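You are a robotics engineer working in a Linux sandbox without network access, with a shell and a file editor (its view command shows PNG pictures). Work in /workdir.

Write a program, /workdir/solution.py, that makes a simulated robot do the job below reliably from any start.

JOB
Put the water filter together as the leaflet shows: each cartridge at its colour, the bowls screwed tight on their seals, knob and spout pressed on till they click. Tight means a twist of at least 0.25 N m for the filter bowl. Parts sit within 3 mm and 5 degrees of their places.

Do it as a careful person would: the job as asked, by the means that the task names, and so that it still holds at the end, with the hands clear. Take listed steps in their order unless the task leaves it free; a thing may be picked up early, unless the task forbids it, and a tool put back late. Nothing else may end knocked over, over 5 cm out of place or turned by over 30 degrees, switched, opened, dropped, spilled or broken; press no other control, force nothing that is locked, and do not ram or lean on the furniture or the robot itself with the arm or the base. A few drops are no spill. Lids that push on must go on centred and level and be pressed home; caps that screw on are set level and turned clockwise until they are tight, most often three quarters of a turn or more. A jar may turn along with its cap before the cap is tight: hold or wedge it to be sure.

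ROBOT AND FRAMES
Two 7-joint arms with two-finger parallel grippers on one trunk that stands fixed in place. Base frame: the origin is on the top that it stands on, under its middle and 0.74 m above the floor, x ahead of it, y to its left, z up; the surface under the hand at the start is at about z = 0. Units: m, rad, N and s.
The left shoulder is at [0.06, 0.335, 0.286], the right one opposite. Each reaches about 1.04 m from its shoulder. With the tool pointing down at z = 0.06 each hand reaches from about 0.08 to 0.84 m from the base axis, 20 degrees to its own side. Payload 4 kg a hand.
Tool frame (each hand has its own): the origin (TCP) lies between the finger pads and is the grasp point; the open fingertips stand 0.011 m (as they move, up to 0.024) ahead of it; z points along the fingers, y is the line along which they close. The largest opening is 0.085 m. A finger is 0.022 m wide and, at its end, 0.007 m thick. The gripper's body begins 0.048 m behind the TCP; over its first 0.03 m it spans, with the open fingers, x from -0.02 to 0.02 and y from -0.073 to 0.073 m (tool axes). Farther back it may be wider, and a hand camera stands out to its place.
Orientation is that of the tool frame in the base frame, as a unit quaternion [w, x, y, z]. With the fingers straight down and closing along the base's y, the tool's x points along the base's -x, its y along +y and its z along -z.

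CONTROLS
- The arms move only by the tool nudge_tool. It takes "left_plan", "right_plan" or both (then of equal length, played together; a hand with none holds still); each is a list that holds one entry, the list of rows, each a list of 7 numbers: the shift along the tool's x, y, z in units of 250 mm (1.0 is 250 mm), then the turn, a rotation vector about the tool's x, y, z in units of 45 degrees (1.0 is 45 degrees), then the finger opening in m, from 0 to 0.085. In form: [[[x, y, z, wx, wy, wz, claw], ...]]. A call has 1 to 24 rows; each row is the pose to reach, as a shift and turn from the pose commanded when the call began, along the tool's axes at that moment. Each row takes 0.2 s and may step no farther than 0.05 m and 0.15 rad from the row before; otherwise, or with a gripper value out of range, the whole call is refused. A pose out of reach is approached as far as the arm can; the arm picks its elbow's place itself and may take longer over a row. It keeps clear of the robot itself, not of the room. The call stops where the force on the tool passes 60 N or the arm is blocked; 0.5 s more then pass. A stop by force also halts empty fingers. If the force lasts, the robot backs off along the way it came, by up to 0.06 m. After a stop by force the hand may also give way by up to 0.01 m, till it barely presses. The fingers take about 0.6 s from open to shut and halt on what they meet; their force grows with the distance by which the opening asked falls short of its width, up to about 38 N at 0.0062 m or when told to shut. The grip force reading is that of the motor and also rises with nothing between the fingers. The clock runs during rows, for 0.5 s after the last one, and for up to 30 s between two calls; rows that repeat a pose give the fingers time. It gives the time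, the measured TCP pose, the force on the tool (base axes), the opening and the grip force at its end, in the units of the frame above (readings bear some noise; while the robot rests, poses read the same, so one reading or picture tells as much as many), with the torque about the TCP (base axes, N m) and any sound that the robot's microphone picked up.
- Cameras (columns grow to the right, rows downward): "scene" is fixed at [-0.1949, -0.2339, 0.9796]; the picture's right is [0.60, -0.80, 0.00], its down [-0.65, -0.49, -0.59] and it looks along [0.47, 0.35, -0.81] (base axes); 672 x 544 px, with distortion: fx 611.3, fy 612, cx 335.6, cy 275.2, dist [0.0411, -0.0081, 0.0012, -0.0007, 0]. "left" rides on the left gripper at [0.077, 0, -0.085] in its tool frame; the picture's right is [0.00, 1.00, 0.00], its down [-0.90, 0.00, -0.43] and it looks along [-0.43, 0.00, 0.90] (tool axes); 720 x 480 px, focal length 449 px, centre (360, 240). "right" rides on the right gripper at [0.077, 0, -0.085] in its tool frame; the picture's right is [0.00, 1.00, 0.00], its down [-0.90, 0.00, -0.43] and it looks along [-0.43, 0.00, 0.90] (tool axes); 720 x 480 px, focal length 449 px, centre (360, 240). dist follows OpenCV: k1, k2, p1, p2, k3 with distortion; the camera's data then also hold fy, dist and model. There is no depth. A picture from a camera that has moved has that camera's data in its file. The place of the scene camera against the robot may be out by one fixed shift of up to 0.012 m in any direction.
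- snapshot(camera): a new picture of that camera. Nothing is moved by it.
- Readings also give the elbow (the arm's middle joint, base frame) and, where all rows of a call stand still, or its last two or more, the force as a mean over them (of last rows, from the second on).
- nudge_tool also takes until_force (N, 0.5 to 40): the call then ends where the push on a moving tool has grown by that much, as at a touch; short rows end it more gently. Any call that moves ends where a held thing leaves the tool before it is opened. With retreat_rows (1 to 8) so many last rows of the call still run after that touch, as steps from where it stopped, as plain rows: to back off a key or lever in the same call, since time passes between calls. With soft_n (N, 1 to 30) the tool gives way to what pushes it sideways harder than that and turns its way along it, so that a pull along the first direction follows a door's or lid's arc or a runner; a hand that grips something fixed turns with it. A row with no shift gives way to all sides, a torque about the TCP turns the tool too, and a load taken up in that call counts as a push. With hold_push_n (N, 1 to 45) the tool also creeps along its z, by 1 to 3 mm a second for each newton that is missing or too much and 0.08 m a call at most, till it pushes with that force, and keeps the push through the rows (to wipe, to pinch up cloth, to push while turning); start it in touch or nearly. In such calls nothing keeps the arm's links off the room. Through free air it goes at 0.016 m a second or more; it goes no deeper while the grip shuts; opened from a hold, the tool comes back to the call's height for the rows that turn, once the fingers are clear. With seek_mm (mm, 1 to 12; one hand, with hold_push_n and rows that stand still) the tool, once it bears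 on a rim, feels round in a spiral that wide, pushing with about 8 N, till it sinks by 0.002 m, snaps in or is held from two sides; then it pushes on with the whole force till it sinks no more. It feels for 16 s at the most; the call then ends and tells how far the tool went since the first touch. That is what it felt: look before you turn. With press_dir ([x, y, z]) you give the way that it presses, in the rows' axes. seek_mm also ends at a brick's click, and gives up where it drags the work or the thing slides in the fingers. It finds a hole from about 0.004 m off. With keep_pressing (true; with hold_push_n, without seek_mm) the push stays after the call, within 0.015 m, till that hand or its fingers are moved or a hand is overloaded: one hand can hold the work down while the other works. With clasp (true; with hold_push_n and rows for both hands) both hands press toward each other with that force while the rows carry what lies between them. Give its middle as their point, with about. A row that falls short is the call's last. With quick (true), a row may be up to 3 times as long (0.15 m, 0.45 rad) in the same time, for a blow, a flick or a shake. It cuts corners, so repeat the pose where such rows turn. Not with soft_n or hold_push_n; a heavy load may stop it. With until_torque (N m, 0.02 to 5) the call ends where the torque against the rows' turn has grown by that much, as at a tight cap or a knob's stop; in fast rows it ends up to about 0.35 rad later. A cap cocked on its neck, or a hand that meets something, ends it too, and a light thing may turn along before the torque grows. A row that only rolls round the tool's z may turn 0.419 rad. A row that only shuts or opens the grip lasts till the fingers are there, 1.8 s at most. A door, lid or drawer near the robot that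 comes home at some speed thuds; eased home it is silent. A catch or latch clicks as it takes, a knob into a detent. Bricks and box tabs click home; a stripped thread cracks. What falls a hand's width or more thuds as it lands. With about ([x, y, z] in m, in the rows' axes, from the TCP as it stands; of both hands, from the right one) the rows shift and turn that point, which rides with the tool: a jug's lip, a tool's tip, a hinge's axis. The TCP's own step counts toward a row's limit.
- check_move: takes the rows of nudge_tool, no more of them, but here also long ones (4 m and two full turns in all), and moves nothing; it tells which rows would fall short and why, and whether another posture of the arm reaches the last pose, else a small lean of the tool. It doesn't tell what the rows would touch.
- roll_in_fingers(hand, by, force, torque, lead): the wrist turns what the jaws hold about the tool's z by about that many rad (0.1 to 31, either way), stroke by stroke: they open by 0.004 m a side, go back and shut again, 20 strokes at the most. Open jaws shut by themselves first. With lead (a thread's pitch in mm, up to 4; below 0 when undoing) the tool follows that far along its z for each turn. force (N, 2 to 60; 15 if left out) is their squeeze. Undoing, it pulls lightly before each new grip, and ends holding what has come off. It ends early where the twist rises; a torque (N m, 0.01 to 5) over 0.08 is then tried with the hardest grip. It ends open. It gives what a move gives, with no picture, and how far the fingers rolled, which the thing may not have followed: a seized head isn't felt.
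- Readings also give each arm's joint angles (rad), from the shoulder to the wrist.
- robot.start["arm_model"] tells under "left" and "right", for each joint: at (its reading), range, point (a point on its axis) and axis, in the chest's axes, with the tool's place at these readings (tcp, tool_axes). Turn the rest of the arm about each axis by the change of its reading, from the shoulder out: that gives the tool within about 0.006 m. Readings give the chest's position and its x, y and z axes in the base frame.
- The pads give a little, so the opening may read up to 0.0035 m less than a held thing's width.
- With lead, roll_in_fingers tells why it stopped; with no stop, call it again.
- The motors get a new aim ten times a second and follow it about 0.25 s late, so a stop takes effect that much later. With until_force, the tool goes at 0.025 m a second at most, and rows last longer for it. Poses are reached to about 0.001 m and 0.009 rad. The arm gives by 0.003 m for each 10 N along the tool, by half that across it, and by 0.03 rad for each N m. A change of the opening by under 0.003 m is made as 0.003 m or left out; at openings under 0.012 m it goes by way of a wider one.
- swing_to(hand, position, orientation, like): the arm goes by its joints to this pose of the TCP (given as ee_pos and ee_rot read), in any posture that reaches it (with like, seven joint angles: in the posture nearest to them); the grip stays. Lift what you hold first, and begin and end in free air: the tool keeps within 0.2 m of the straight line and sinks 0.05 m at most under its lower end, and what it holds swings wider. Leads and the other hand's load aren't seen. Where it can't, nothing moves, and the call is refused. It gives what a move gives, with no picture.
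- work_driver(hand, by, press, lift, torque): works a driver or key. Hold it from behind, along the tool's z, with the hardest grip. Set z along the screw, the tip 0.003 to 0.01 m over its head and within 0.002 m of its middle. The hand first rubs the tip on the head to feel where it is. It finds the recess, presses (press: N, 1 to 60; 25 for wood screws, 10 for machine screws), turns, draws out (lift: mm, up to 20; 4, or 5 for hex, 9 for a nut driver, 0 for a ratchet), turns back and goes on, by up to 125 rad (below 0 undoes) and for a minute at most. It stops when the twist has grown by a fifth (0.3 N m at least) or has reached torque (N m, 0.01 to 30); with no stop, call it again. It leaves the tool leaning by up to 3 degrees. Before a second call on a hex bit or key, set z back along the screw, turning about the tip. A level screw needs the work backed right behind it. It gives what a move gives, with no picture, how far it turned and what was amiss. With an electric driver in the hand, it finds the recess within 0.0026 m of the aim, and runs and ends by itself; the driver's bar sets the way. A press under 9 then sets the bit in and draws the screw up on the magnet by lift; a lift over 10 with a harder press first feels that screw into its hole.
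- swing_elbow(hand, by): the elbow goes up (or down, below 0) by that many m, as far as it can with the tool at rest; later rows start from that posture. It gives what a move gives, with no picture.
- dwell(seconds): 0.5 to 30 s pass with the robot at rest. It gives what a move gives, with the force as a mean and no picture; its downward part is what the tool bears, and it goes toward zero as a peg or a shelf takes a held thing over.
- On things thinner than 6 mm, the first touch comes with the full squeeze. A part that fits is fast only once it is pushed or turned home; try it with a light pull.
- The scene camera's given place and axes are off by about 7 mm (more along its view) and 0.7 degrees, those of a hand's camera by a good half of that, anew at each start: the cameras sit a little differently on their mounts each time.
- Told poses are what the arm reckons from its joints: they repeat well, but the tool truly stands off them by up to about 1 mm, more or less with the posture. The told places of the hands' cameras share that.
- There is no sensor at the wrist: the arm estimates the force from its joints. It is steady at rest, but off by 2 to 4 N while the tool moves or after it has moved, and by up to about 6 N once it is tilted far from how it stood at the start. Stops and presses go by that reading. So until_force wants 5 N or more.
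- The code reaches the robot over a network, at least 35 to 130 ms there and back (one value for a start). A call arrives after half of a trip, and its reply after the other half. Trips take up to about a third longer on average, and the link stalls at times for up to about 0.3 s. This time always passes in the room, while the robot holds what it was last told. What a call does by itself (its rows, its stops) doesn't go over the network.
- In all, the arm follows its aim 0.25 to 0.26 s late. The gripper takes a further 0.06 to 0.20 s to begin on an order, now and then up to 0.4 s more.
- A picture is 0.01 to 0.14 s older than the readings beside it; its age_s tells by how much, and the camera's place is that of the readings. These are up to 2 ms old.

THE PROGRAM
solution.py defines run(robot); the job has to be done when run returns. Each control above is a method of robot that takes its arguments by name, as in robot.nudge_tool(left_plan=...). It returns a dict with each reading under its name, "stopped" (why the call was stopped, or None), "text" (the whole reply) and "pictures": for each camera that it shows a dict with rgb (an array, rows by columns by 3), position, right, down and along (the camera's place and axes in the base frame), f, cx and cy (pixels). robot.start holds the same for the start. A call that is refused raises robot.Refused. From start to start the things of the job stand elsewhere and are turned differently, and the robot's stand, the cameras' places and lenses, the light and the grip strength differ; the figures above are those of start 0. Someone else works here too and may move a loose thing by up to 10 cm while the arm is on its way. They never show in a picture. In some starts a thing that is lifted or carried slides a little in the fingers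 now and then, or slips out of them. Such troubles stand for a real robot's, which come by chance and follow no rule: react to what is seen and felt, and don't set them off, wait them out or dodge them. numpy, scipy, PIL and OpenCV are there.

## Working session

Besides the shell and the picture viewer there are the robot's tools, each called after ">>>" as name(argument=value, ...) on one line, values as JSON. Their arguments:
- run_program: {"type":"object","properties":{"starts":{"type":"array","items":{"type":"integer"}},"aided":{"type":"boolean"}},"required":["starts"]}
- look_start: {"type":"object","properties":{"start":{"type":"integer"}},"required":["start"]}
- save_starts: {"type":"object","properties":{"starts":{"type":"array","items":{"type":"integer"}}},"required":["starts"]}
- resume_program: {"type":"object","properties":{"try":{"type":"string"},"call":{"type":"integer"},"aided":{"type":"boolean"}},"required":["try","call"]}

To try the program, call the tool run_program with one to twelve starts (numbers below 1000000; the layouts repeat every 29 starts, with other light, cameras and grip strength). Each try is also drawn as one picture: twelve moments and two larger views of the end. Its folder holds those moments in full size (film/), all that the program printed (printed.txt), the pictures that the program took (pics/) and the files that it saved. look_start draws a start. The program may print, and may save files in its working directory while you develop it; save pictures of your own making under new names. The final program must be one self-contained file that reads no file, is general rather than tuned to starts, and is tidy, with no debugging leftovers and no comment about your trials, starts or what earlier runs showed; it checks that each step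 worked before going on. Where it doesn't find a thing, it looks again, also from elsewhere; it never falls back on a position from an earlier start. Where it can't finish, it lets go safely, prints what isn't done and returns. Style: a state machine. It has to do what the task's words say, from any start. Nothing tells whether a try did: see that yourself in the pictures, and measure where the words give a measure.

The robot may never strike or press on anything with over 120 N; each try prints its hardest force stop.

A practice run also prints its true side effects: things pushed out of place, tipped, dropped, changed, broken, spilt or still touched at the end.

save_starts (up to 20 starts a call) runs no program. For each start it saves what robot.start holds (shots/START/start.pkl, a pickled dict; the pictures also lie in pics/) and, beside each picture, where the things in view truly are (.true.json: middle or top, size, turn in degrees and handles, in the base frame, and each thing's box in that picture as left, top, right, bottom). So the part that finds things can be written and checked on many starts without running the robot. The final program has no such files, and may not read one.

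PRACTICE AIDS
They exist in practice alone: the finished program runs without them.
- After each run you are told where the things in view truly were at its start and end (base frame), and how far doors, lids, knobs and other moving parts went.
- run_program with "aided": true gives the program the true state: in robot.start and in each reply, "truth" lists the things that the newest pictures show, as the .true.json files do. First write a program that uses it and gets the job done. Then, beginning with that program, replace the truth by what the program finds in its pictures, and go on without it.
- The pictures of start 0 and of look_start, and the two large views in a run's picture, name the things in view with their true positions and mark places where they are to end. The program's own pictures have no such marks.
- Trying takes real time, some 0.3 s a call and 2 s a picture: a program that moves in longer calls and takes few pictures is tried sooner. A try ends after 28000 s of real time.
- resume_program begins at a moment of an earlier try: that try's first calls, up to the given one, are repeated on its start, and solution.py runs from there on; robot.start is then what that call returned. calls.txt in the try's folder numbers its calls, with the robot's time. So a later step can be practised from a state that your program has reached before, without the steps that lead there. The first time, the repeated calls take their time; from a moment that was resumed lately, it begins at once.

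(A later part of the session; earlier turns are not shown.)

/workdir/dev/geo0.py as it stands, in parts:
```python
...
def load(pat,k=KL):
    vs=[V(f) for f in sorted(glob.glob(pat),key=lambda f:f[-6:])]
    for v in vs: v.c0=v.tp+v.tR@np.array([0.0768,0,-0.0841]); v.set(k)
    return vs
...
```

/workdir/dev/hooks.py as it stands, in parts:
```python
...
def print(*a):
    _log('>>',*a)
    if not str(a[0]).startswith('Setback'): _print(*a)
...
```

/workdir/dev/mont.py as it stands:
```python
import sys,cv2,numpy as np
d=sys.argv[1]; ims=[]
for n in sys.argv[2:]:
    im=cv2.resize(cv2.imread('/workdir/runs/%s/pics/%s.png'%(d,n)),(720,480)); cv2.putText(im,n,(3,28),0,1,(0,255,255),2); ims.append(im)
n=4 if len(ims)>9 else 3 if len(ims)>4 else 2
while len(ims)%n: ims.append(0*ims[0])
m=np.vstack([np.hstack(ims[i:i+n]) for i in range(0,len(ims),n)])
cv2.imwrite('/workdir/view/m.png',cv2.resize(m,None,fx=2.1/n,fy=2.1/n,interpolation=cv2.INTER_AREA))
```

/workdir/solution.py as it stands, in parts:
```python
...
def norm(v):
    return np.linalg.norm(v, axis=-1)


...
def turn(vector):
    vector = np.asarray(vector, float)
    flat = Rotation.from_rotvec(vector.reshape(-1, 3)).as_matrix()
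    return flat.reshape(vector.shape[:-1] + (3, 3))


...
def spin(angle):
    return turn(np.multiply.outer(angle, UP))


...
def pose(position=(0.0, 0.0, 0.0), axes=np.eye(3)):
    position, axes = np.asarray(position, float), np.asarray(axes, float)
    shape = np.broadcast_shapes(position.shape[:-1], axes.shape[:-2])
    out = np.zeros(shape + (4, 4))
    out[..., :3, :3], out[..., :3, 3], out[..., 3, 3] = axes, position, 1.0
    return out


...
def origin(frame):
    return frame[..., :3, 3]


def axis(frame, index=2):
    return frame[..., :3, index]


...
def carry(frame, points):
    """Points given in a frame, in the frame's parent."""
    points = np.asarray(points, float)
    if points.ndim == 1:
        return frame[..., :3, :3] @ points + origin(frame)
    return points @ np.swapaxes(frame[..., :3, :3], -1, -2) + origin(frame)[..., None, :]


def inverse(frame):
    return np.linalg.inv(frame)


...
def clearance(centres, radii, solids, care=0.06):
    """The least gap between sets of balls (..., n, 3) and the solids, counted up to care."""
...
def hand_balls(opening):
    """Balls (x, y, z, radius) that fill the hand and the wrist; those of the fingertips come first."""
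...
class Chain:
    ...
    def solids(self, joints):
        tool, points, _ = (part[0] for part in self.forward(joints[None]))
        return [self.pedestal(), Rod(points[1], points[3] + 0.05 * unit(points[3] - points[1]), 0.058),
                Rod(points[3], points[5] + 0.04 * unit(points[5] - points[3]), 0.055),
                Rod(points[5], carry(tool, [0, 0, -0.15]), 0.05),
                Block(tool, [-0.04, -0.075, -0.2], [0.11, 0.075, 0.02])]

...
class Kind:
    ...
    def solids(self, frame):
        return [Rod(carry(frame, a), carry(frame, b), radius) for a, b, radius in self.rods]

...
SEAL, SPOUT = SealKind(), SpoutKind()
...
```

View /workdir/view/m.png

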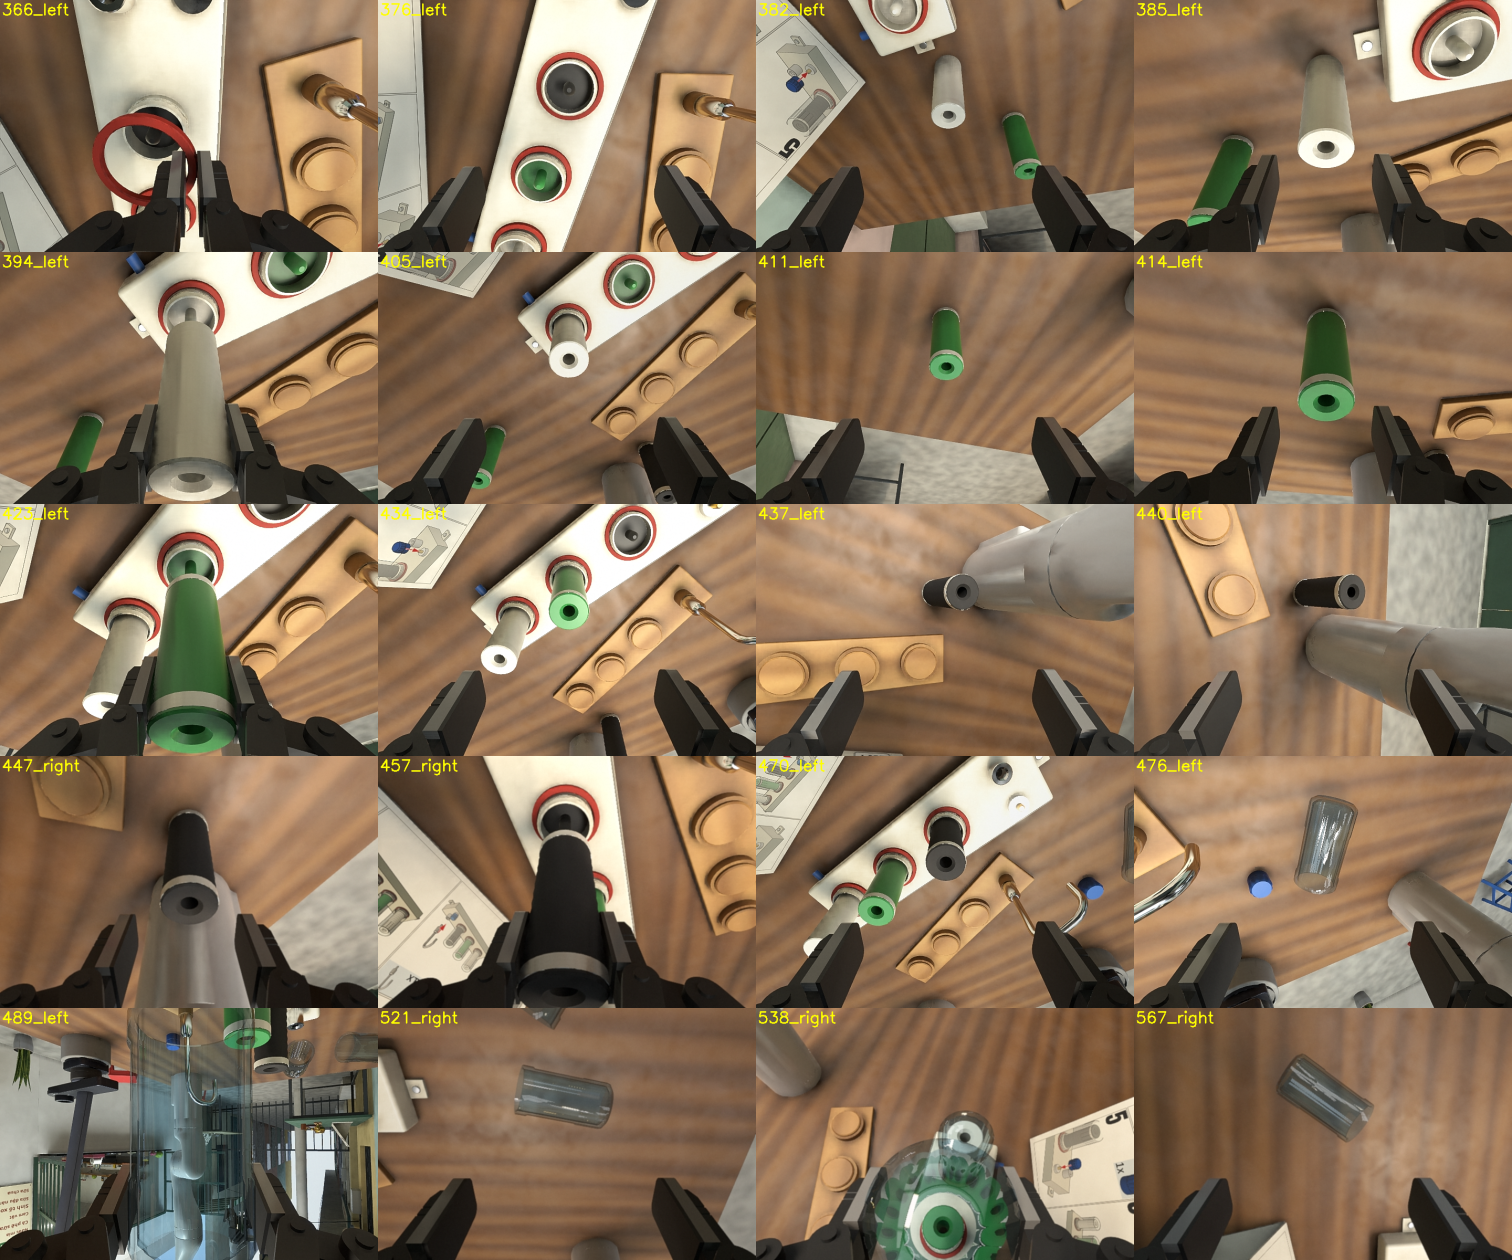

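```bash
cd /workdir; grep -n "BOARD\|BOSSES\|HOLDER\|SHOULDER" src/40_things.py; cat > /tmp/ov.py <<'EOF'
import sys,json,cv2,numpy as np
sys.path.insert(0,'/workdir')
import solution as S
d='094_start616'; ims=[]
def board_from_spout(c,yaw):
    f=S.pose([c[0],c[1],0],S.spin(np.radians(yaw-90)))
    return f
b0=S.pose([0.232,0.154,0],S.spin(np.radians(-73)))
sp0=np.array([0.277,0.009,0]); rel=S.carry(S.inverse(b0),sp0)
R=S.spin(np.radians(-98)); b1=S.pose(np.array([0.154,-0.012,0])-R@rel,R)
print(rel,S.origin(b1),np.linalg.norm(S.origin(b1)-S.origin(b0)))
cor=np.array([[-.148,-.032,.008],[.148,-.032,.008],[.148,.032,.008],[-.148,.032,.008]])
for n in sys.argv[1:]:
    im=cv2.imread('runs/%s/pics/%s.png'%(d,n)); j=json.load(open('runs/%s/pics/%s.json'%(d,n)))
    A=np.array([j['right'],j['down'],j['along']])
    for b,col in((b0,(0,255,0)),(b1,(255,0,255))):
        P=S.carry(b,cor)
        for a,c in zip(P,np.roll(P,1,0)):
            for t in np.linspace(0,1,40):
                q=A@(a+t*(c-a)-j['position'])
                if q[2]>.02: cv2.circle(im,(int(q[0]/q[2]*j['f']+360),int(q[1]/q[2]*j['f']+240)),2,col,-1)
    cv2.putText(im,n,(3,28),0,1,(0,255,255),2); ims.append(im)
n=3
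while len(ims)%n: ims.append(0*ims[0])
m=np.vstack([np.hstack(ims[i:i+n]) for i in range(0,len(ims),n)])
cv2.imwrite('/workdir/view/m.png',cv2.resize(m,None,fx=.7,fy=.7,interpolation=cv2.INTER_AREA))
EOF
python /tmp/ov.py 470_left 473_left 480_left 489_left 524_right 527_right 538_right 570_right 583_right 609_right 612_right 620_left
```

```text
7:BOSSES, HOLDER = [np.array([x, 0.0, 0.0]) for x in (-0.08, 0.0, 0.08)], np.array([0.154, 0.0, 0.0])
8:DECK, BOARD_TOP, SHOULDER = 0.034, 0.008, 0.02
9:BOARD_END = np.array([-0.118, 0.0, 0.0])
10:IN_HOLDER = pose(HOLDER + 0.0215 * UP, lean(0.033)) @ pose(-0.01 * UP)
26:BOARD_EDGES = [rectangle((-0.118, -0.036), (0.182, 0.036), BOARD_TOP)] + [disc(boss, 0.0212, 0.025) for boss in BOSSES]
44:    return [Block(board, [-0.118, -0.036, 0.0], [0.182, 0.036, BOARD_TOP]), post(board, HOLDER, 0.01, 0.032)
45:            ] + [post(board, boss, *size) for boss in BOSSES for size in ((0.0256, SHOULDER), (0.0212, 0.025))]
[0.15182092 0.00063982 0.        ] [0.1744958  0.13843245 0.        ] 0.05957417129992061
```

View /workdir/view/m.png

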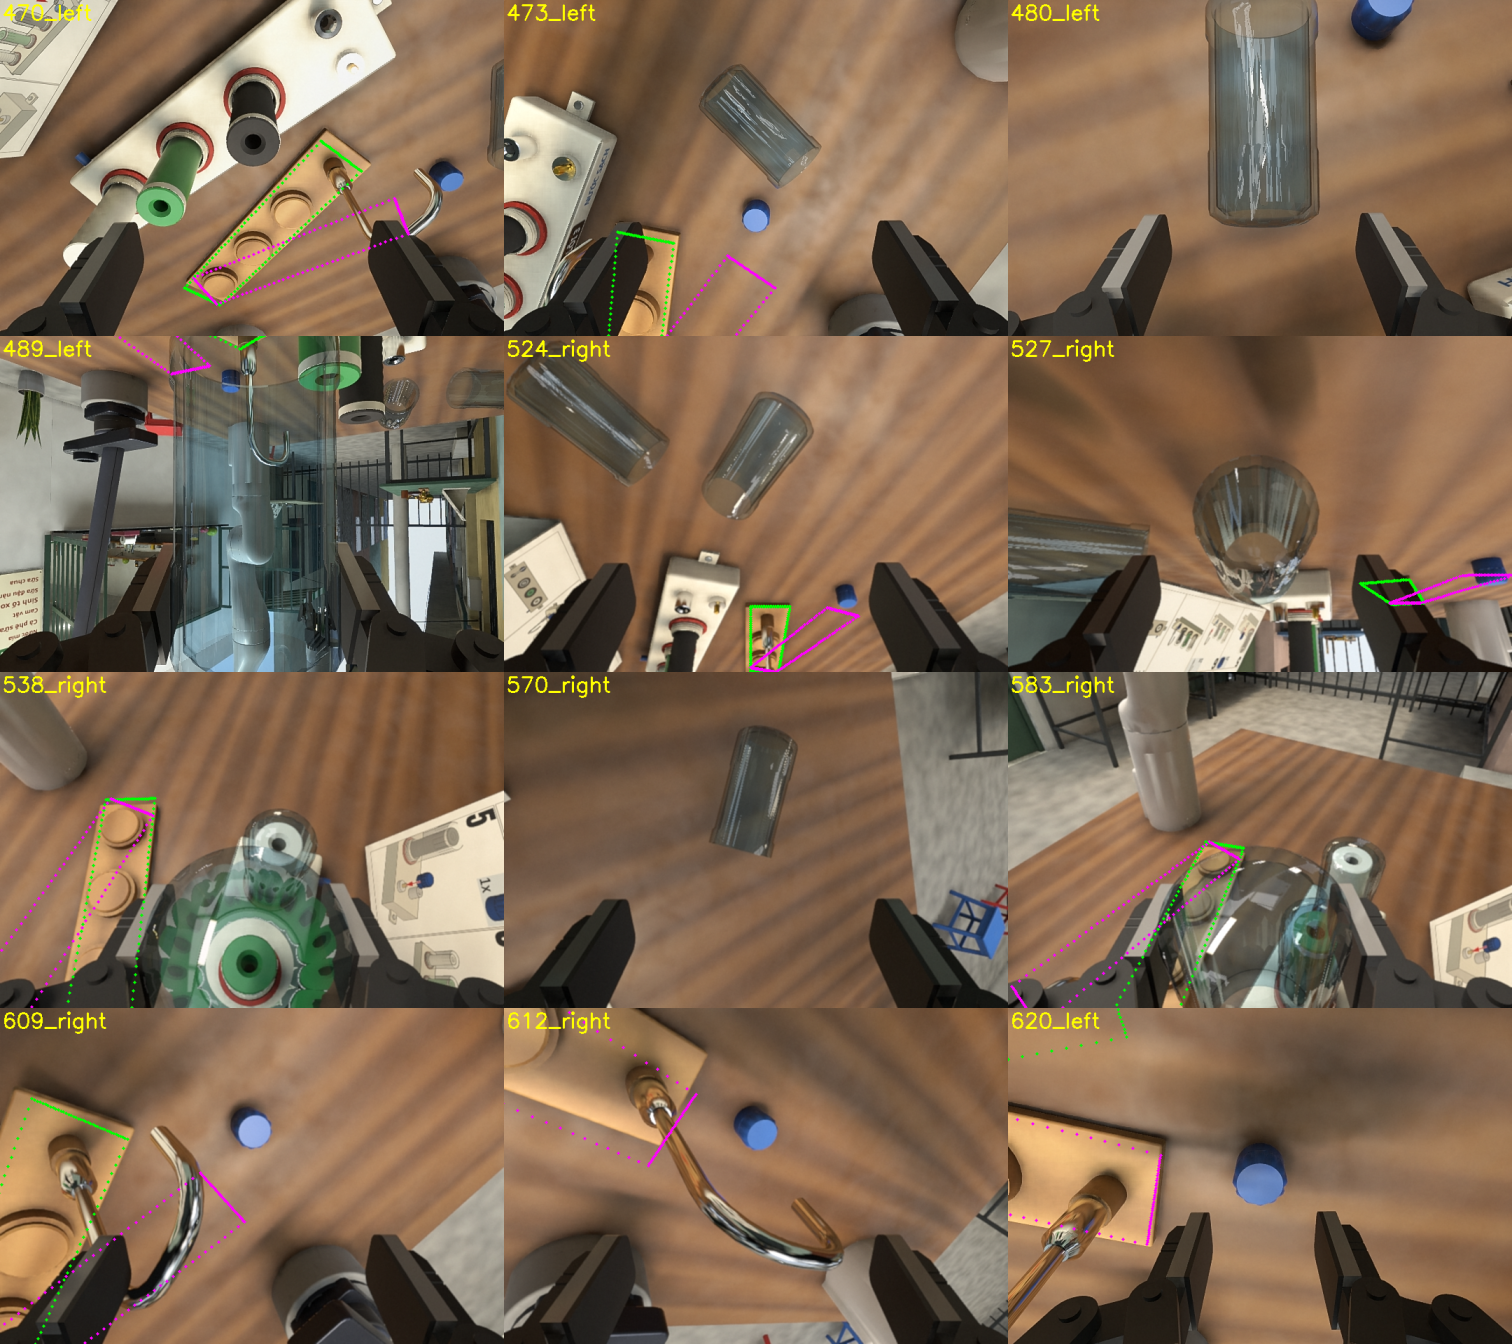

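```bash
cd /workdir; cat src/20_arm.py
```

```text
# ---------------------------------------------------------------- the arms

FULL_OPENING = 0.085
NO_LOAD = np.zeros((0, 4))
LINK_RADII = np.array([0.055] * 4 + [0.064] + [0.055] * 5)
WRIST_BACK = 0.3095
DETOURS = (0.0, 0.0, 0.15, 0.3, 0.3, 0.5, 0.5)
CAMERA_MOUNT = pose([0.0768, 0.0, -0.0845], lean(-math.asin(0.43)) @ spin(np.pi / 2))
MAST = [Rod([0, 0, 0], [0, 0, 0.05], 0.052), Block(pose(), [-0.12, -0.03, 0.0], [0.06, 0.03, 0.125]),
        Rod([0.0, 0, 0.11], [-0.15, 0, 0.7], 0.024), Block(pose(), [-0.19, -0.08, 0.68], [-0.03, 0.08, 0.93])]


def fingertip(opening):
    """How far the fingertips stand ahead of the TCP."""
    side = max(opening / 2 - 0.0049, 0.0)
    return min(math.sqrt(0.0571 ** 2 - side ** 2) - 0.032, 0.024)


def hand_balls(opening):
    """Balls (x, y, z, radius) that fill the hand and the wrist; those of the fingertips come first."""
    tip, half = fingertip(opening), opening / 2
    pairs = [(x, half + 0.0035, tip - back, 0.0037) for x in (-0.008, 0.008) for back in (0.0037, 0.014)]
    pairs += [(x, half + 0.007, tip - 0.027, 0.007) for x in (-0.005, 0.005)]
    pairs += [(0.0, half + 0.013, tip - 0.045, 0.016), (0.0, 0.033 + opening / 4, -0.062, 0.021),
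              (0.0, 0.018, -0.069, 0.021), (0.0, 0.04, -0.095, 0.024), (0.052, 0.022, -0.17, 0.03)]
    balls = [(x, sign * y, z, r) for x, y, z, r in pairs for sign in (-1, 1)]
    balls += [(0.085, 0.0, -0.1, 0.028), (0.0, 0.0, -0.115, 0.042)]
    balls += [(0.0, 0.0, -back, 0.048) for back in (0.155, 0.205, 0.255, WRIST_BACK)]
    return np.array(balls)


class Chain:
    """The kinematics of one arm, for many postures at once."""

    def __init__(self, model, chest):
        self.rest = np.array(model["at"])
        self.low, self.high = np.array(model["range"]).T
        self.points = carry(chest, model["point"])
        self.axes = unit(np.array(model["axis"]) @ chest[:3, :3].T)
        self.tool = chest @ pose(model["tcp"], np.array(model["tool_axes"]).T)
        self.shoulder = np.append(self.points[0, :2], self.points[1, 2])
        self.cross = np.swapaxes(np.cross(self.axes[:, None], np.eye(3)), 1, 2)

    def forward(self, joints):
        """The tool's poses, and the joints' points and axes."""
        change = joints - self.rest
        sines, cosines = np.sin(change)[..., None, None], np.cos(change)[..., None, None]
        turns = np.eye(3) + sines * self.cross + (1 - cosines) * (self.cross @ self.cross)
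        points, axes = np.empty((2, len(joints), 7, 3))
        rotation, shift = np.eye(3), np.zeros(3)
        for j in range(7):
            points[:, j], axes[:, j] = rotation @ self.points[j] + shift, rotation @ self.axes[j]
            rotation = rotation @ turns[:, j]
            shift = points[:, j] - rotation @ self.points[j]
        return pose(shift, rotation) @ self.tool, points, axes

    def step(self, joints, goals, damping, pull=None):
        """One least-motion step toward the goals, and the error before it."""
        tool, points, axes = self.forward(joints)
        twist = turn_vector(goals[:, :3, :3] @ np.swapaxes(tool[:, :3, :3], 1, 2))
        error = np.concatenate([origin(goals) - origin(tool), 0.3 * twist], axis=1)
        moves = np.concatenate([np.cross(axes, origin(tool)[:, None] - points), 0.3 * axes], axis=2)
        free = np.zeros_like(joints) if pull is None else pull
        wanted = error - np.einsum("kj,kji->ki", free, moves)
        gram = np.swapaxes(moves, 1, 2) @ moves + damping ** 2 * np.eye(6)
        change = free + (moves @ np.linalg.solve(gram, wanted[..., None]))[..., 0]
        return joints + change / np.maximum(np.abs(change).max(axis=1, keepdims=True) / 0.5, 1.0), norm(error)

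    def solve(self, goals):
        """Elbow-up postures for tool poses, and the room left to their joints (negative out of reach)."""
        wrist = origin(goals) - WRIST_BACK * axis(goals)
        joints = np.tile([0.0, 0.4, 0.0, 1.7, 0.0, 1.0, 0.0], (len(goals), 1))
        joints[:, 0] = heading(wrist - self.shoulder) * np.sign(self.axes[0, 2])
        for count in range(26):
            tool, _, axes = self.forward(joints)
            upright = turn(least_turn(axis(tool), axis(goals)))
            roll = turn_vector(goals[:, :3, :3] @ np.swapaxes(upright @ tool[:, :3, :3], 1, 2))
            sense = np.sum(axes[:, 6] * axis(tool), axis=1)
            joints[:, 6] = wrap(joints[:, 6] + sense * np.sum(roll * axis(goals), axis=1))
            pull = -0.5 * joints * np.eye(7)[2] if count < 20 else None
            joints, error = self.step(joints, goals, 0.03 if count < 12 else 0.008, pull)
        return joints, np.where(error < 0.001, self.room(joints), -1.0)

    def follow(self, joints, paths):
        """The postures that the arm takes along paths (k, n, 4, 4), and how far it falls short."""
        joints = np.broadcast_to(joints, (len(paths), 7))
        postures, short = np.empty(paths.shape[:2] + (7,)), np.empty(paths.shape[:2])
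        for i in range(paths.shape[1]):
            for _ in range(3):
                joints, short[:, i] = self.step(joints, paths[:, i], 0.004)
                if short[:, i].max() < 0.0015:
                    break
            postures[:, i] = joints
        return postures, short

    def room(self, joints):
        """How far, in rad, postures are from the nearest end of a joint or from a stretched arm."""
        ends = np.minimum(joints - self.low, self.high - joints).min(axis=-1)
        return np.minimum(ends, (joints[..., 3] - 0.15) / 2)

    def link_balls(self, joints):
        """The centres of balls that fill the upper arm and the forearm."""
        points = self.forward(joints.reshape(-1, 7))[1]
        shares = np.linspace(0.25, 1.0, 5)[:, None]
        links = [points[:, a, None] + shares * (points[:, b, None] - points[:, a, None]) for a, b in ((1, 3), (3, 5))]
        return np.concatenate(links, axis=1).reshape(joints.shape[:-1] + (10, 3))

    def pedestal(self):
        return Rod(self.shoulder * [1, 1, 0], self.shoulder + 0.05 * UP, 0.052)

    def column(self):
        """The pedestal with the upper arm standing on it."""
        return Rod(self.shoulder * [1, 1, 0], self.shoulder + 0.48 * UP, 0.062)

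    def solids(self, joints):
        tool, points, _ = (part[0] for part in self.forward(joints[None]))
        return [self.pedestal(), Rod(points[1], points[3] + 0.05 * unit(points[3] - points[1]), 0.058),
                Rod(points[3], points[5] + 0.04 * unit(points[5] - points[3]), 0.055),
                Rod(points[5], carry(tool, [0, 0, -0.15]), 0.05),
                Block(tool, [-0.04, -0.075, -0.2], [0.11, 0.075, 0.02])]

    def arcs(self, start, goal, long_roll, progress):
        """Poses from start to goal whose wrist circles the shoulder, rolling the short or the long way."""
        wrists = [origin(end) - WRIST_BACK * axis(end) - self.shoulder for end in (start, goal)]
        bearings, radii = [heading(w) for w in wrists], [norm(w[:2]) for w in wrists]
        first, last = (spin(-bearing) @ end[:3, :3] for bearing, end in zip(bearings, (start, goal)))
        swing = least_turn(first[:, 2], last[:, 2])
        roll = turn_vector((turn(swing) @ first).T @ last)[2]
        roll -= long_roll * math.copysign(2 * np.pi, roll)
        bearing = bearings[0] + progress * wrap(bearings[1] - bearings[0])
        axes = spin(bearing) @ turn(np.multiply.outer(progress, swing)) @ first @ spin(progress * roll)
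        radius = radii[0] + progress * (radii[1] - radii[0])
        places = self.shoulder + radius[..., None] * axis(spin(bearing), 0) + WRIST_BACK * axis(axes)
        places[..., 2] = start[2, 3] + progress * (goal[2, 3] - start[2, 3])
        return pose(places, axes)


class Arm:
    """One arm of the robot: its readings and its moves."""

    def __init__(self, rig, name):
        start = rig.reading
        self.rig, self.name = rig, name
        self.chain = Chain(start["arm_model"][name], pose(start["chest position"], np.array(start["chest axes"]).T))
        self.opening = FULL_OPENING
        self.load = NO_LOAD
        self.lens = pose()
        self.parked = False

    def read(self, quantity):
        return np.array(self.rig.reading[f"{self.name}_{quantity}"], float)

    @property
    def tool(self):
        return pose(self.read("ee_pos"), Rotation.from_quat(np.roll(self.read("ee_rot"), -1)).as_matrix())

    @property
    def joints(self):
        return self.read("joint angles")

    @property
    def width(self):
        return float(self.read("grip_width"))

    @property
    def other(self):
        return self.rig.arms[HANDS[1 - HANDS.index(self.name)]]

    def rows(self, poses):
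        relative = inverse(self.tool) @ poses
        twists = turn_vector(relative[:, :3, :3])
        for i in range(1, len(twists)):
            around = twists[i] - 2 * np.pi * unit(twists[i])
            if norm(around - twists[i - 1]) < norm(twists[i] - twists[i - 1]):
                twists[i] = around
        table = np.column_stack([origin(relative) / 0.25, twists / (np.pi / 4), np.full(len(poses), self.opening)])
        return {f"{self.name}_plan": [table.tolist()]}

    def command(self, control, **arguments):
        try:
            reply = getattr(self.rig.robot, control)(**arguments)
        except self.rig.robot.Refused as refusal:
            raise Refusal(f"{control} was refused: {refusal}") from None
        if "left_ee_pos" in reply:
            self.rig.reading = reply
        self.rig.clicks += any(sound in str(reply.get("heard")) for sound in ("snap", "click"))
        if len(self.load) and "left the tool" in str(reply.get("stopped")):
            self.load = NO_LOAD
            raise Slip(f"the part slipped out of the {self.name} hand")
        return reply

    def snapshot(self):
        return View(self.command("snapshot", camera=self.name)["pictures"][self.name], self)

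    def nudge(self, poses, **options):
        return self.command("nudge_tool", **self.rows(poses), **options)

    def grip(self, opening):
        self.opening = float(np.clip(opening, 0.0, FULL_OPENING))
        self.nudge(self.tool[None])

    def push(self, force, **options):
        """Creeps straight down until it pushes with that force."""
        self.nudge(np.tile(self.tool, (5, 1, 1)), hold_push_n=force, press_dir=(-self.tool[2, :3]).tolist(), **options)

    def play(self, path, step=0.045, twist=0.135, **options):
        """Goes along a path in even rows; returns the reply of the last call."""
        path = np.concatenate([self.tool[None], path])
        lengths, angles = apart(path[:-1], path[1:])
        clock = np.append(0.0, np.cumsum(np.maximum(np.maximum(lengths / step, angles / twist), 1e-6)))
        count = math.ceil(clock[-1])
        where = np.interp(np.arange(1, count + 1) * clock[-1] / count, clock, np.arange(len(path)))
        index = np.minimum(where.astype(int), len(path) - 2)
        poses = between(path[index], path[index + 1], where - index)
        for chunk in np.array_split(poses, math.ceil(count / 22)):
            reply = self.nudge(chunk, **options)
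            if reply["stopped"] or "out of reach" in reply["text"]:
                break
        return reply

    def slide(self, goal, step=0.03, **options):
        return self.play(goal[None], step, 0.1, **options)

    def glide(self, goal):
        """Goes straight to a pose in free air, unless it is there."""
        distance, angle = apart(self.tool, goal)
        if distance > 0.003 or angle > 0.015:
            self.arrive(self.slide(goal, 0.04), goal, 0.012)

    def settle(self, goal):
        """Goes straight to a pose and takes up what is left over."""
        for _ in range(3):
            self.arrive(self.slide(goal), goal, 0.012)
            distance, angle = apart(self.tool, goal)
            if distance < 0.0006 and angle < 0.006:
                break

    def feel(self, goal, force=6):
        """Goes slowly toward a pose until it touches something; returns how far short of the pose it ends.

        The force reading wavers in motion, so a stop counts as a touch only if the hand then gets no farther.
        """
        short = np.inf
        for _ in range(3):
            reply = self.slide(goal, 0.004, until_force=force)
            if not reply["stopped"]:
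                self.arrive(reply, goal)
            before, short = short, float(apart(self.tool, goal)[0])
            if not reply["stopped"] or short > before - 0.0015:
                break
        return short

    def arrive(self, reply, goal, slack=0.006):
        if reply["stopped"]:
            raise Setback(f"the {self.name} hand was stopped: {reply['stopped']}")
        distance, angle = apart(self.tool, goal)
        if distance > slack or angle > 0.03 + 3 * slack:
            raise Setback(f"the {self.name} hand fell short by {distance:.3f} m and {angle:.2f} rad")

    def neighbours(self):
        """The mast, and the room that the other arm takes when it is parked."""
        other = self.other
        return MAST + (other.chain.solids(other.joints) if other.parked else [other.chain.column()])

    def hand_gap(self, tools, solids, opening=None, load=None):
        """The gap that the hand and its load keep to the solids and to the rest of the robot."""
        balls = np.vstack([hand_balls(self.opening if opening is None else opening),
                           self.load if load is None else load])
        return clearance(carry(tools, balls[:, :3]), balls[:, 3], solids + self.neighbours() + [self.chain.pedestal()])

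    def link_gap(self, postures, solids):
        return clearance(self.chain.link_balls(postures), LINK_RADII, solids + self.neighbours())

    def passable(self, path):
        """Whether the robot itself expects to get along the path."""
        picks = np.unique(np.linspace(0, len(path) - 1, 22).round().astype(int))
        return "fall short" not in self.command("check_move", **self.rows(path[picks]))["text"]

    def feasible(self, joints, paths, solids):
        """The postures along paths (k, n, 4, 4) from a posture, and which of them the arm can take."""
        postures, short = self.chain.follow(joints, paths)
        good = (short < 0.002) & (self.chain.room(postures) > min(0.04, np.min(self.chain.room(joints)) - 0.02))
        good &= self.link_gap(postures, solids) > min(0.005, np.min(self.link_gap(joints, solids)) - 0.002)
        good[:, 1:] &= np.abs(np.diff(postures, axis=1)).max(axis=2) < 0.6
        return postures, good

    def routes(self, start, joints, goal, solids):
        """Yields clear paths of the tool from start to goal with their last postures, the lowest first."""
        clock = np.linspace(0.0, 1.0, 36)
        hump = np.clip(np.minimum(clock, 1 - clock) / 0.2, 0.0, 1.0)
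        progress = np.array([np.clip((clock - a) / (1 - a - b), 0.0, 1.0)
                             for a, b in ((0, 0), (0.2, 0), (0, 0.2), (0.2, 0.2))])
        flat = np.concatenate([self.chain.arcs(start, goal, long_roll, progress) for long_roll in (0, 1)])
        ends = self.hand_gap(np.stack([start, goal]), solids) - 0.002
        away = [norm(origin(flat) - origin(end)) for end in (start, goal)]
        for climb in (0.0, 0.03, 0.06, 0.1, 0.15, 0.21, 0.28, 0.36):
            rise = hump * np.maximum(min(start[2, 3], goal[2, 3]) + climb - flat[..., 2, 3], 0.0)
            if climb and not rise.any():
                continue
            paths = raised(flat, rise)
            needed = np.minimum(0.022, np.minimum(*(end + 0.15 * np.maximum(far, rise - 0.08)
                                                    for end, far in zip(ends, away))))
            paths = paths[(self.hand_gap(paths, solids) >= needed).all(axis=1)]
            if len(paths):
                postures, good = self.feasible(joints, paths, solids)
                effort = np.abs(np.diff(postures, axis=1)).sum(axis=(1, 2))
                for k in sorted(np.flatnonzero(good.all(axis=1)), key=lambda k: effort[k])[:2]:
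                    yield paths[k], postures[k, -1]

    def exits(self, tool, joints, solids):
        """Straight ways from a pose out into free air: the poses and postures at their ends, and their costs."""
        inward = unit((self.chain.shoulder - origin(tool)) * [1, 1, 0])
        ways = unit([UP, -axis(tool), UP - 0.9 * axis(tool), UP + inward, UP - inward])
        lengths = np.array([0.0, 0.02, 0.04, 0.07, 0.1, 0.14, 0.18, 0.23, 0.28])
        tools = shifted(tool, ways[:, None] * lengths[:, None])
        postures, good = self.feasible(joints, tools, solids)
        gaps = self.hand_gap(tools, solids)
        good = np.logical_and.accumulate(good & (gaps > min(gaps[0, 0], 0.01) - 0.002), axis=1) & (gaps > 0.03)
        good[1:, 0] = False
        return tools[good], postures[good], (lengths + 0.05 * np.arange(len(ways))[:, None])[good]

    def swing_way(self, start, joints, goal, solids, detours=DETOURS):
        """A clear swing of the joints: the pose at which it begins, its postures and the pose at its end; or None."""
        upright, room = self.chain.solve(goal[None])
        outs, firsts, out_costs = self.exits(start, joints, solids)
        ins, lasts, in_costs = self.exits(goal, upright[0], solids)
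        pairs, chance = np.argsort(out_costs[:, None] + in_costs, axis=None), np.random.default_rng(0)
        for number, detour in enumerate(detours if room[0] > 0 and len(pairs) else ()):
            i, j = divmod(pairs[np.sort(chance.integers(len(pairs), size=30))] if number else pairs[:20], len(ins))
            vias = (firsts[i] + lasts[j]) / 2 + detour * chance.normal(size=(len(i), 7))
            postures = np.hstack([np.linspace(a, b, 16, axis=1) for a, b in ((firsts[i], vias), (vias, lasts[j]))])
            tools = self.chain.forward(postures.reshape(-1, 7))[0].reshape(len(i), -1, 4, 4)
            clear = (self.hand_gap(tools, solids) > 0.028) & (self.link_gap(postures, solids) > 0.012)
            for k in np.flatnonzero(clear.all(axis=1) & (self.chain.room(vias) > 0.05)):
                return outs[i[k]], [vias[k], lasts[j[k]]][not detour:], ins[j[k]]
        return None

    def has_way(self, start, goal, solids):
        """Whether the arm, standing upright at start, would get to the goal."""
        joints = self.chain.solve(start[None])[0][0]
        return bool(self.swing_way(start, joints, goal, solids) or next(self.routes(start, joints, goal, solids), None))

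    def swing(self, posture):
        """Goes by the joints, in legs short enough to keep to the even way between the two postures."""
        legs = np.linspace(self.joints, posture, math.ceil(np.abs(posture - self.joints)[:6].max()) + 1)[1:]
        for joints, tool in zip(legs, self.chain.forward(legs)[0]):
            turning = np.roll(Rotation.from_matrix(tool[:3, :3]).as_quat(), 1)
            self.arrive(self.command("swing_to", hand=self.name, position=origin(tool).tolist(),
                                     orientation=turning.tolist(), like=joints.tolist()), tool, 0.02)

    def travel(self, goal, solids, detours=DETOURS):
        """Takes the hand to a pose through free air; False if there is no way.

        Along a path of the tool the arm drifts from its upright posture; where it would go too far, it swings instead.
        If the robot refuses a swing, one with a wider detour is tried.
        """
        things, solids = solids, solids + self.other.chain.solids(self.other.joints)
        routes = list(itertools.islice(self.routes(self.tool, self.joints, goal, solids), 2))
        upright, room = (item[0] for item in self.chain.solve(goal[None]))
        for strict in (True, False):
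            for path, posture in routes:
                drifted = abs(posture[2]) > 0.7 or abs(posture[4] - upright[4]) > 1.3
                cramped = self.chain.room(posture) < min(room, 0.3) - 0.08
                if not (strict and (drifted or cramped)) and self.passable(path):
                    self.parked = False
                    self.arrive(self.play(path), goal, 0.04)
                    self.glide(goal)
                    return True
            if strict and (way := self.swing_way(self.tool, self.joints, goal, solids, detours)):
                self.parked = False
                self.glide(way[0])
                try:
                    for posture in way[1]:
                        self.swing(posture)
                except Refusal:
                    return self.travel(goal, things, detours[3:])
                self.glide(way[2])
                self.glide(goal)
                return True
        return False

    def strain(self, tools, solids, opening, load=NO_LOAD, margin=0.002):
        """The cost of holding each row of poses (k, n, 4, 4), endless where it can't be, and the first postures."""
        cost, postures = np.full(len(tools), np.inf), np.zeros((len(tools), 7))
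        wrists = norm(origin(tools) - WRIST_BACK * axis(tools) - self.chain.shoulder)
        able = np.flatnonzero(((wrists > 0.24) & (wrists < 0.74)).all(axis=1))
        gap = self.hand_gap(tools[able], solids, opening, load).min(axis=1)
        able, gap = able[gap > margin], gap[gap > margin]
        if len(able):
            joints, room = self.chain.solve(tools[able, 0])
            rest, short = self.chain.follow(joints, tools[able])
            room = np.minimum(room, np.where(short.max(axis=1) < 0.002, self.chain.room(rest).min(axis=1), -1.0))
            links = self.link_gap(rest, solids).min(axis=1)
            price = 3 * ramp(gap, 0.016, 0.0) + 2 * ramp(room, 0.35, 0.0) + ramp(links, 0.04, 0.0)
            price += self.rig.whim * self.rig.chance.random(len(able))
            cost[able], postures[able] = np.where((room > 0.045) & (links > 0.008), price, np.inf), joints
        return cost, postures


class Rig:
    """The robot with its latest reading. Whim blurs the costs of poses, so that a second try goes another way."""

    def __init__(self, robot):
        self.robot, self.reading, self.clicks = robot, robot.start, 0
        self.whim, self.chance = 0.0, np.random.default_rng(0)
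        self.arms = {name: Arm(self, name) for name in HANDS}
```

```bash
cd /workdir; sed -n '556,585p' runs/094_start616/calls.txt; cat runs/094_start616/pics/609_right.json; echo; cat runs/094_start616/pics/612_right.json; echo; cat runs/094_start616/pics/620_left.json; echo; cat src/40_things.py
```

```text
556 1167.5 s nudge_tool
557 1167.6 s snapshot
558 1167.9 s check_move
559 1170.5 s nudge_tool
560 1170.6 s snapshot
561 1174.8 s swing_to
562 1177.9 s swing_to
563 1180.9 s swing_to
564 1181.1 s check_move
565 1185.0 s nudge_tool
566 1188.7 s nudge_tool
567 1188.8 s snapshot
568 1190.4 s nudge_tool
569 1191.2 s nudge_tool
570 1192.0 s nudge_tool
571 1195.1 s nudge_tool
572 1196.3 s nudge_tool
573 1197.7 s nudge_tool
574 1197.8 s check_move
575 1200.2 s nudge_tool
576 1200.2 s snapshot
577 1202.1 s nudge_tool
578 1202.9 s nudge_tool
579 1203.6 s nudge_tool
580 1205.2 s nudge_tool
581 1206.5 s nudge_tool
582 1207.6 s nudge_tool
583 1208.8 s nudge_tool
584 1210.2 s nudge_tool
585 1210.4 s check_move
{"position": [0.2683, -0.0687, 0.2502], "right": [-0.6651, -0.7075, 0.2391], "down": [-0.6065, 0.6986, 0.3797], "along": [-0.4356, 0.1076, -0.8937], "f": 448.7, "cx": 360.0, "cy": 240.0, "age_s": 0.047}
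{"position": [0.226, 0.0693, 0.2208], "right": [0.4941, -0.7713, 0.4011], "down": [-0.8157, -0.2516, 0.5209], "along": [-0.3009, -0.5845, -0.7534], "f": 448.7, "cx": 360.0, "cy": 240.0, "age_s": 0.053}
{"position": [0.258, -0.0592, 0.171], "right": [0.1306, -0.9914, -0.0011], "down": [-0.8933, -0.1183, 0.4336], "along": [-0.4301, -0.0555, -0.9011], "f": 448.7, "cx": 360.0, "cy": 240.0, "age_s": 0.043}
# ---------------------------------------------------------------- the things
# The head's frame stands under its middle neck, x toward the tap end, y toward its back. The board's stands under
# its middle boss, x toward the spout's holder. A part's stands at the end that goes onto the head, z upward.

NECKS = [np.array([x, 0.0, 0.0]) for x in (-0.088, 0.0, 0.088)]
STEM, SOCKET = np.array([0.175, -0.027, 0.0]), np.array([0.1751, 0.018, 0.0])
BOSSES, HOLDER = [np.array([x, 0.0, 0.0]) for x in (-0.08, 0.0, 0.08)], np.array([0.154, 0.0, 0.0])
DECK, BOARD_TOP, SHOULDER = 0.034, 0.008, 0.02
BOARD_END = np.array([-0.118, 0.0, 0.0])
IN_HOLDER = pose(HOLDER + 0.0215 * UP, lean(0.033)) @ pose(-0.01 * UP)
TABLE = Block(pose(), [-2.0, -2.0, -0.5], [2.0, 2.0, 0.0])


def disc(place, radius, height, count=32):
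    return Turned([(radius, 0.0), (radius, height), (0.0, height)], count, creases=(1,), only=(1,), place=place)


def neck_rims(creases):
    return [Turned([(0.0222, 0.05), (0.0203, 0.05), (0.0203, DECK)], 48, creases, (1,), neck) for neck in NECKS]


HEAD_BODY = [rectangle((-0.134, -0.0475), (0.214, 0.0475), 0.025, spacing=0.025)]
HEAD_CIRCLES = neck_rims((1,)) + [disc(STEM, 0.012, 0.042), disc(SOCKET, 0.0106, 0.056)]
HEAD_STAGES = [(neck_rims(()), "bright", 0.012), (neck_rims(()), "bright", 0.006), (neck_rims((1,)), "bright", 0.003),
               (HEAD_CIRCLES, None, 0.0012), (HEAD_CIRCLES, None, 0.001)]
BOARD_EDGES = [rectangle((-0.118, -0.036), (0.182, 0.036), BOARD_TOP)] + [disc(boss, 0.0212, 0.025) for boss in BOSSES]
LEAFLET_FACE = [(-0.21, 0, 0.265), (-0.21, -0.0965, 0), (0.21, -0.0965, 0), (0.21, 0, 0.265)]
LEAFLET_EDGES = [Border(LEAFLET_FACE, 0.03, (0, 1, 2))]


def post(frame, place, radius, height, foot=0.0):
    return Rod(carry(frame, place + foot * UP), carry(frame, place + height * UP), radius)


def head_solids(head):
    return [Block(head, [-0.134, -0.0475, 0.0], [0.214, 0.0475, DECK]),
            Block(head, [-0.156, -0.012, 0.0], [0.236, 0.012, 0.007]),
            Rod(carry(head, [-0.104, 0.04, 0.017]), carry(head, [-0.104, 0.066, 0.017]), 0.007),
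            post(head, STEM, 0.012, 0.042), post(head, STEM, 0.0035, 0.053), post(head, SOCKET, 0.0106, 0.056)
            ] + [post(head, neck, *size) for neck in NECKS for size in ((0.0225, 0.05), (0.005, 0.06))]


def board_solids(board):
    return [Block(board, [-0.118, -0.036, 0.0], [0.182, 0.036, BOARD_TOP]), post(board, HOLDER, 0.01, 0.032)
            ] + [post(board, boss, *size) for boss in BOSSES for size in ((0.0256, SHOULDER), (0.0212, 0.025))]


def leaflet_solids(leaflet):
    """The two leaves of the folded card."""
    return [Block(leaflet @ pose([0.0, side * 0.0965, 0.0], turn([side * 0.349, 0.0, 0.0])),
                  [-0.215, -0.008, 0.0], [0.215, 0.008, 0.287]) for side in (-1, 1)]


class Kind:
    """A kind of part: its size, its looks and the ways it can rest on a flat top."""

    def __init__(self, name, layer, radius, length, outline, details=()):
        self.name, self.layer, self.radius, self.length = name, layer, radius, length
        self.outline, self.details = list(outline), list(details) or list(outline)
        self.rough = [cylinder(radius, length, 12)]
        self.middle, self.gap = length / 2 * UP, 0.004
        self.core = np.outer(np.linspace(0.15, 0.85, 5), length * UP)
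        self.rods = [(np.zeros(3), length * UP, radius)]
        self.rests = np.concatenate([pose(self.middle)[None], self.lying(12, np.pi)]) @ pose(-self.middle)
        self.stagings = np.concatenate([self.rests[:1], self.lying(6) @ pose(-self.middle)])

    def lying(self, count, sweep=2 * np.pi):
        """Poses of the part's middle as it lies on its side, x upward."""
        return pose(self.radius * UP, spin(np.arange(count) * sweep / count) @ lean(-np.pi / 2))

    def stages(self, reach):
        """How to fit the part from that far off: by its colour where it has only one, else by all its edges at once."""
        coarse = (self.outline, self.layer) if self.layer in ("red", "blue") else (self.details, None)
        return [(*coarse, reach), (*coarse, max(reach / 2.5, 0.002)),
                (self.details, None, 0.0015), (self.details, None, 0.001)]

    def solids(self, frame):
        return [Rod(carry(frame, a), carry(frame, b), radius) for a, b, radius in self.rods]

    def balls(self):
        """Balls that fill the part."""
        return np.array([[*point, radius] for a, b, radius in self.rods for point in
                         np.linspace(a + 0.7 * radius * unit(b - a), b - 0.7 * radius * unit(b - a), 4)])

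    def lowest(self, frame):
        balls = self.balls()
        return np.min(carry(frame, balls[:, :3])[:, 2] - balls[:, 3])

    def set_on(self, frame, spot):
        """The frame, tilted as it is, at which the part touches the table over a spot."""
        return shifted(frame, spot - carry(frame, self.middle) * [1, 1, 0] - self.lowest(frame) * UP)


class SealKind(Kind):
    WALL = 0.0268

    def __init__(self):
        section = [(0.0244, 0.005), (0.0244, 0.0), (0.0293, 0.0), (0.0293, 0.005), (0.0244, 0.005), (0.0244, 0.0)]
        super().__init__("seal", "red", 0.0293, 0.005, [Turned(section, 48, only=(1, 2, 3, 4))])
        self.rough, self.gap = [Turned(section, 12, only=(1, 2, 3, 4))], 0.002
        corners = self.WALL * axis(spin(np.arange(13) * np.pi / 6), 0) + self.middle
        self.core, self.rods = corners[1:], [(a, b, 0.0026) for a, b in zip(corners, corners[1:])]
        tilts = np.concatenate([np.eye(3)[None], spin(np.arange(8) * np.pi / 4) @ lean(0.35)])
        self.rests = pose(self.middle, tilts) @ pose(-self.middle)
        self.stagings = self.rests[:1]

    def balls(self):
        return np.column_stack([self.core, np.full(len(self.core), 0.003)])


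class SpoutKind(Kind):
    """The spout; its gooseneck reaches out along x. The tube mirrors the table but for a bright streak."""

    def __init__(self):
        bend = np.array([(0, 52), (0, 67), (0, 82), (0, 97), (0, 112), (0.4, 121), (4, 132), (11.2, 140), (20.6, 145),
                         (31, 146.6), (42, 146.3), (52.9, 142), (59.6, 132), (60.5, 121), (60.5, 105)]) / 1000
        line = np.insert(CubicSpline(np.arange(len(bend)), bend)(np.linspace(0, len(bend) - 1, 43)), 1, 0.0, axis=1)
        boss = Turned([(0.0, 0.0205), (0.0087, 0.0205), (0.0087, 0.045), (0.0037, 0.0505)], 24)
        streak = Tube(np.vstack([0.003 * UP, 0.027 * UP, line[::3]]), 0.002)
        super().__init__("spout", "streak", 0.0085, 0.151, [streak], [Tube(line, 0.0037), boss])
        self.line, self.rough, self.core, self.middle, self.gap = line, [streak], line[::6], line[8], 0.002
        self.rods = [(np.zeros(3), 0.0205 * UP, 0.004), (0.0205 * UP, 0.05 * UP, 0.0085)]
        self.rods += [(line[a], line[b], 0.0045) for a, b in itertools.pairwise((0, 15, 21, 27, 33, 37, 42))]
        self.rests = np.concatenate([self.lying(48) @ pose([-0.0025, 0, 0], lean(-0.05) @ spin(side * np.pi / 2))
                                     for side in (-1, 1)]) @ pose(-self.middle)
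        self.stagings = self.rests[::8]


def cartridge_kind(colour):
    """A cartridge is the same at both ends: a bore with a bevel, and a white collar."""
    end = np.array([(0.0, 3.0), (5.5, 3.0), (8.4, 0.0), (17.0, 0.0), (18.0, 1.6), (18.0, 8.6), (17.7, 20.0)]) / 1000
    creases = (1, 2, 3, 10, 11, 12) + (() if colour == "white" else (4, 5, 8, 9))
    body = Turned(np.vstack([end, end[::-1] * [1, -1] + [0.0, 0.104]]), 32, creases)
    layer = "green" if colour == "green" else "grey"
    return Kind(f"{colour} cartridge", layer, 0.018, 0.104, [cylinder(0.0177, 0.104)], [body])


SEAL, SPOUT = SealKind(), SpoutKind()
CARTRIDGES = {colour: cartridge_kind(colour) for colour in ("white", "green", "black")}
KNOB_PROFILE = [(0.0, 0.0), (0.0135, 0.0), (0.0135, 0.023), (0.012, 0.025), (0.0, 0.025)]
KNOB = Kind("knob", "blue", 0.0137, 0.025, [Turned(KNOB_PROFILE)], [Turned(KNOB_PROFILE, creases=(1, 3))])
BOWL_OUTSIDE = Turned([(0.0, 0.0), (0.029, 0.0), (0.029, 0.012), (0.0275, 0.015), (0.0275, 0.072), (0.0281, 0.074),
                       (0.0281, 0.1025), (0.0225, 0.107), (0.0, 0.107)])
BOWL_INSIDE = Turned([(0.0, 0.0), (0.0244, 0.0), (0.0244, 0.099), (0.019, 0.104), (0.0, 0.104)],
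                     creases=(1,), clear=True)
BOWL = Kind("bowl", "grey", 0.0285, 0.107, [cylinder(0.026, 0.107)], [BOWL_OUTSIDE, BOWL_INSIDE])
CYLINDERS = [*CARTRIDGES.values(), BOWL]
```

```bash
cd /workdir; python - <<'EOF'
import sys,json,numpy as np
sys.path.insert(0,'/workdir')
import solution as S
b0=S.pose([0.232,0.154,0],S.spin(np.radians(-73)))@S.pose([-0.032,0,0])
sp=b0@S.IN_HOLDER
print('holder',S.origin(sp), 'flipped',S.origin(b0@S.pose(axes=S.spin(np.pi))@S.IN_HOLDER))
def cam(n):
    j=json.load(open('runs/094_start616/pics/%s.json'%n)); return S.pose(j['position'],np.array([j['right'],j['down'],j['along']]).T)
for n in '609_right 612_right 620_left 655_left 658_left 661_left 665_left 669_left 672_left'.split():
    c=cam(n); t=c@S.inverse(S.CAMERA_MOUNT); b=S.hand_balls(0.085)
    d=S.axis(c@S.pose(axes=S.turn([0.15,0,0])))
    print(n,'tcp',S.origin(t).round(3),'gap',S.clearance(S.carry(t[None],b[:,:3]),b[:,3],S.SPOUT.solids(sp)).round(4),'aim z=.1',(S.origin(c)+d*(0.1-c[2,3])/d[2]).round(3))
EOF
python dev/mont.py 094_start616 005_left 010_right 018_left 024_left 027_left 034_right 037_right 041_right 044_right 048_right 052_right 056_right 655_left 658_left 661_left 665_left
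```

```text
holder [0.26757288 0.03764634 0.01150544] flipped [0.17771533 0.33155716 0.01150544]
609_right tcp [ 0.201 -0.034  0.165] gap [0.0246] aim z=.1 [ 0.214 -0.068  0.1  ]
612_right tcp [ 0.166 -0.003  0.156] gap [0.06] aim z=.1 [ 0.2  -0.01  0.1 ]
620_left tcp [ 0.182 -0.069  0.087] gap [0.0243] aim z=.1 [ 0.236 -0.062  0.1  ]
655_left tcp [0.186 0.162 0.243] gap [0.06] aim z=.1 [0.182 0.332 0.1  ]
658_left tcp [0.273 0.221 0.268] gap [0.06] aim z=.1 [0.181 0.331 0.1  ]
661_left tcp [0.31  0.375 0.269] gap [0.06] aim z=.1 [0.177 0.322 0.1  ]
665_left tcp [0.137 0.199 0.28 ] gap [0.06] aim z=.1 [0.177 0.323 0.1  ]
669_left tcp [0.156 0.271 0.319] gap [0.06] aim z=.1 [0.176 0.321 0.1  ]
672_left tcp [0.27  0.286 0.301] gap [0.06] aim z=.1 [0.176 0.321 0.1  ]
```

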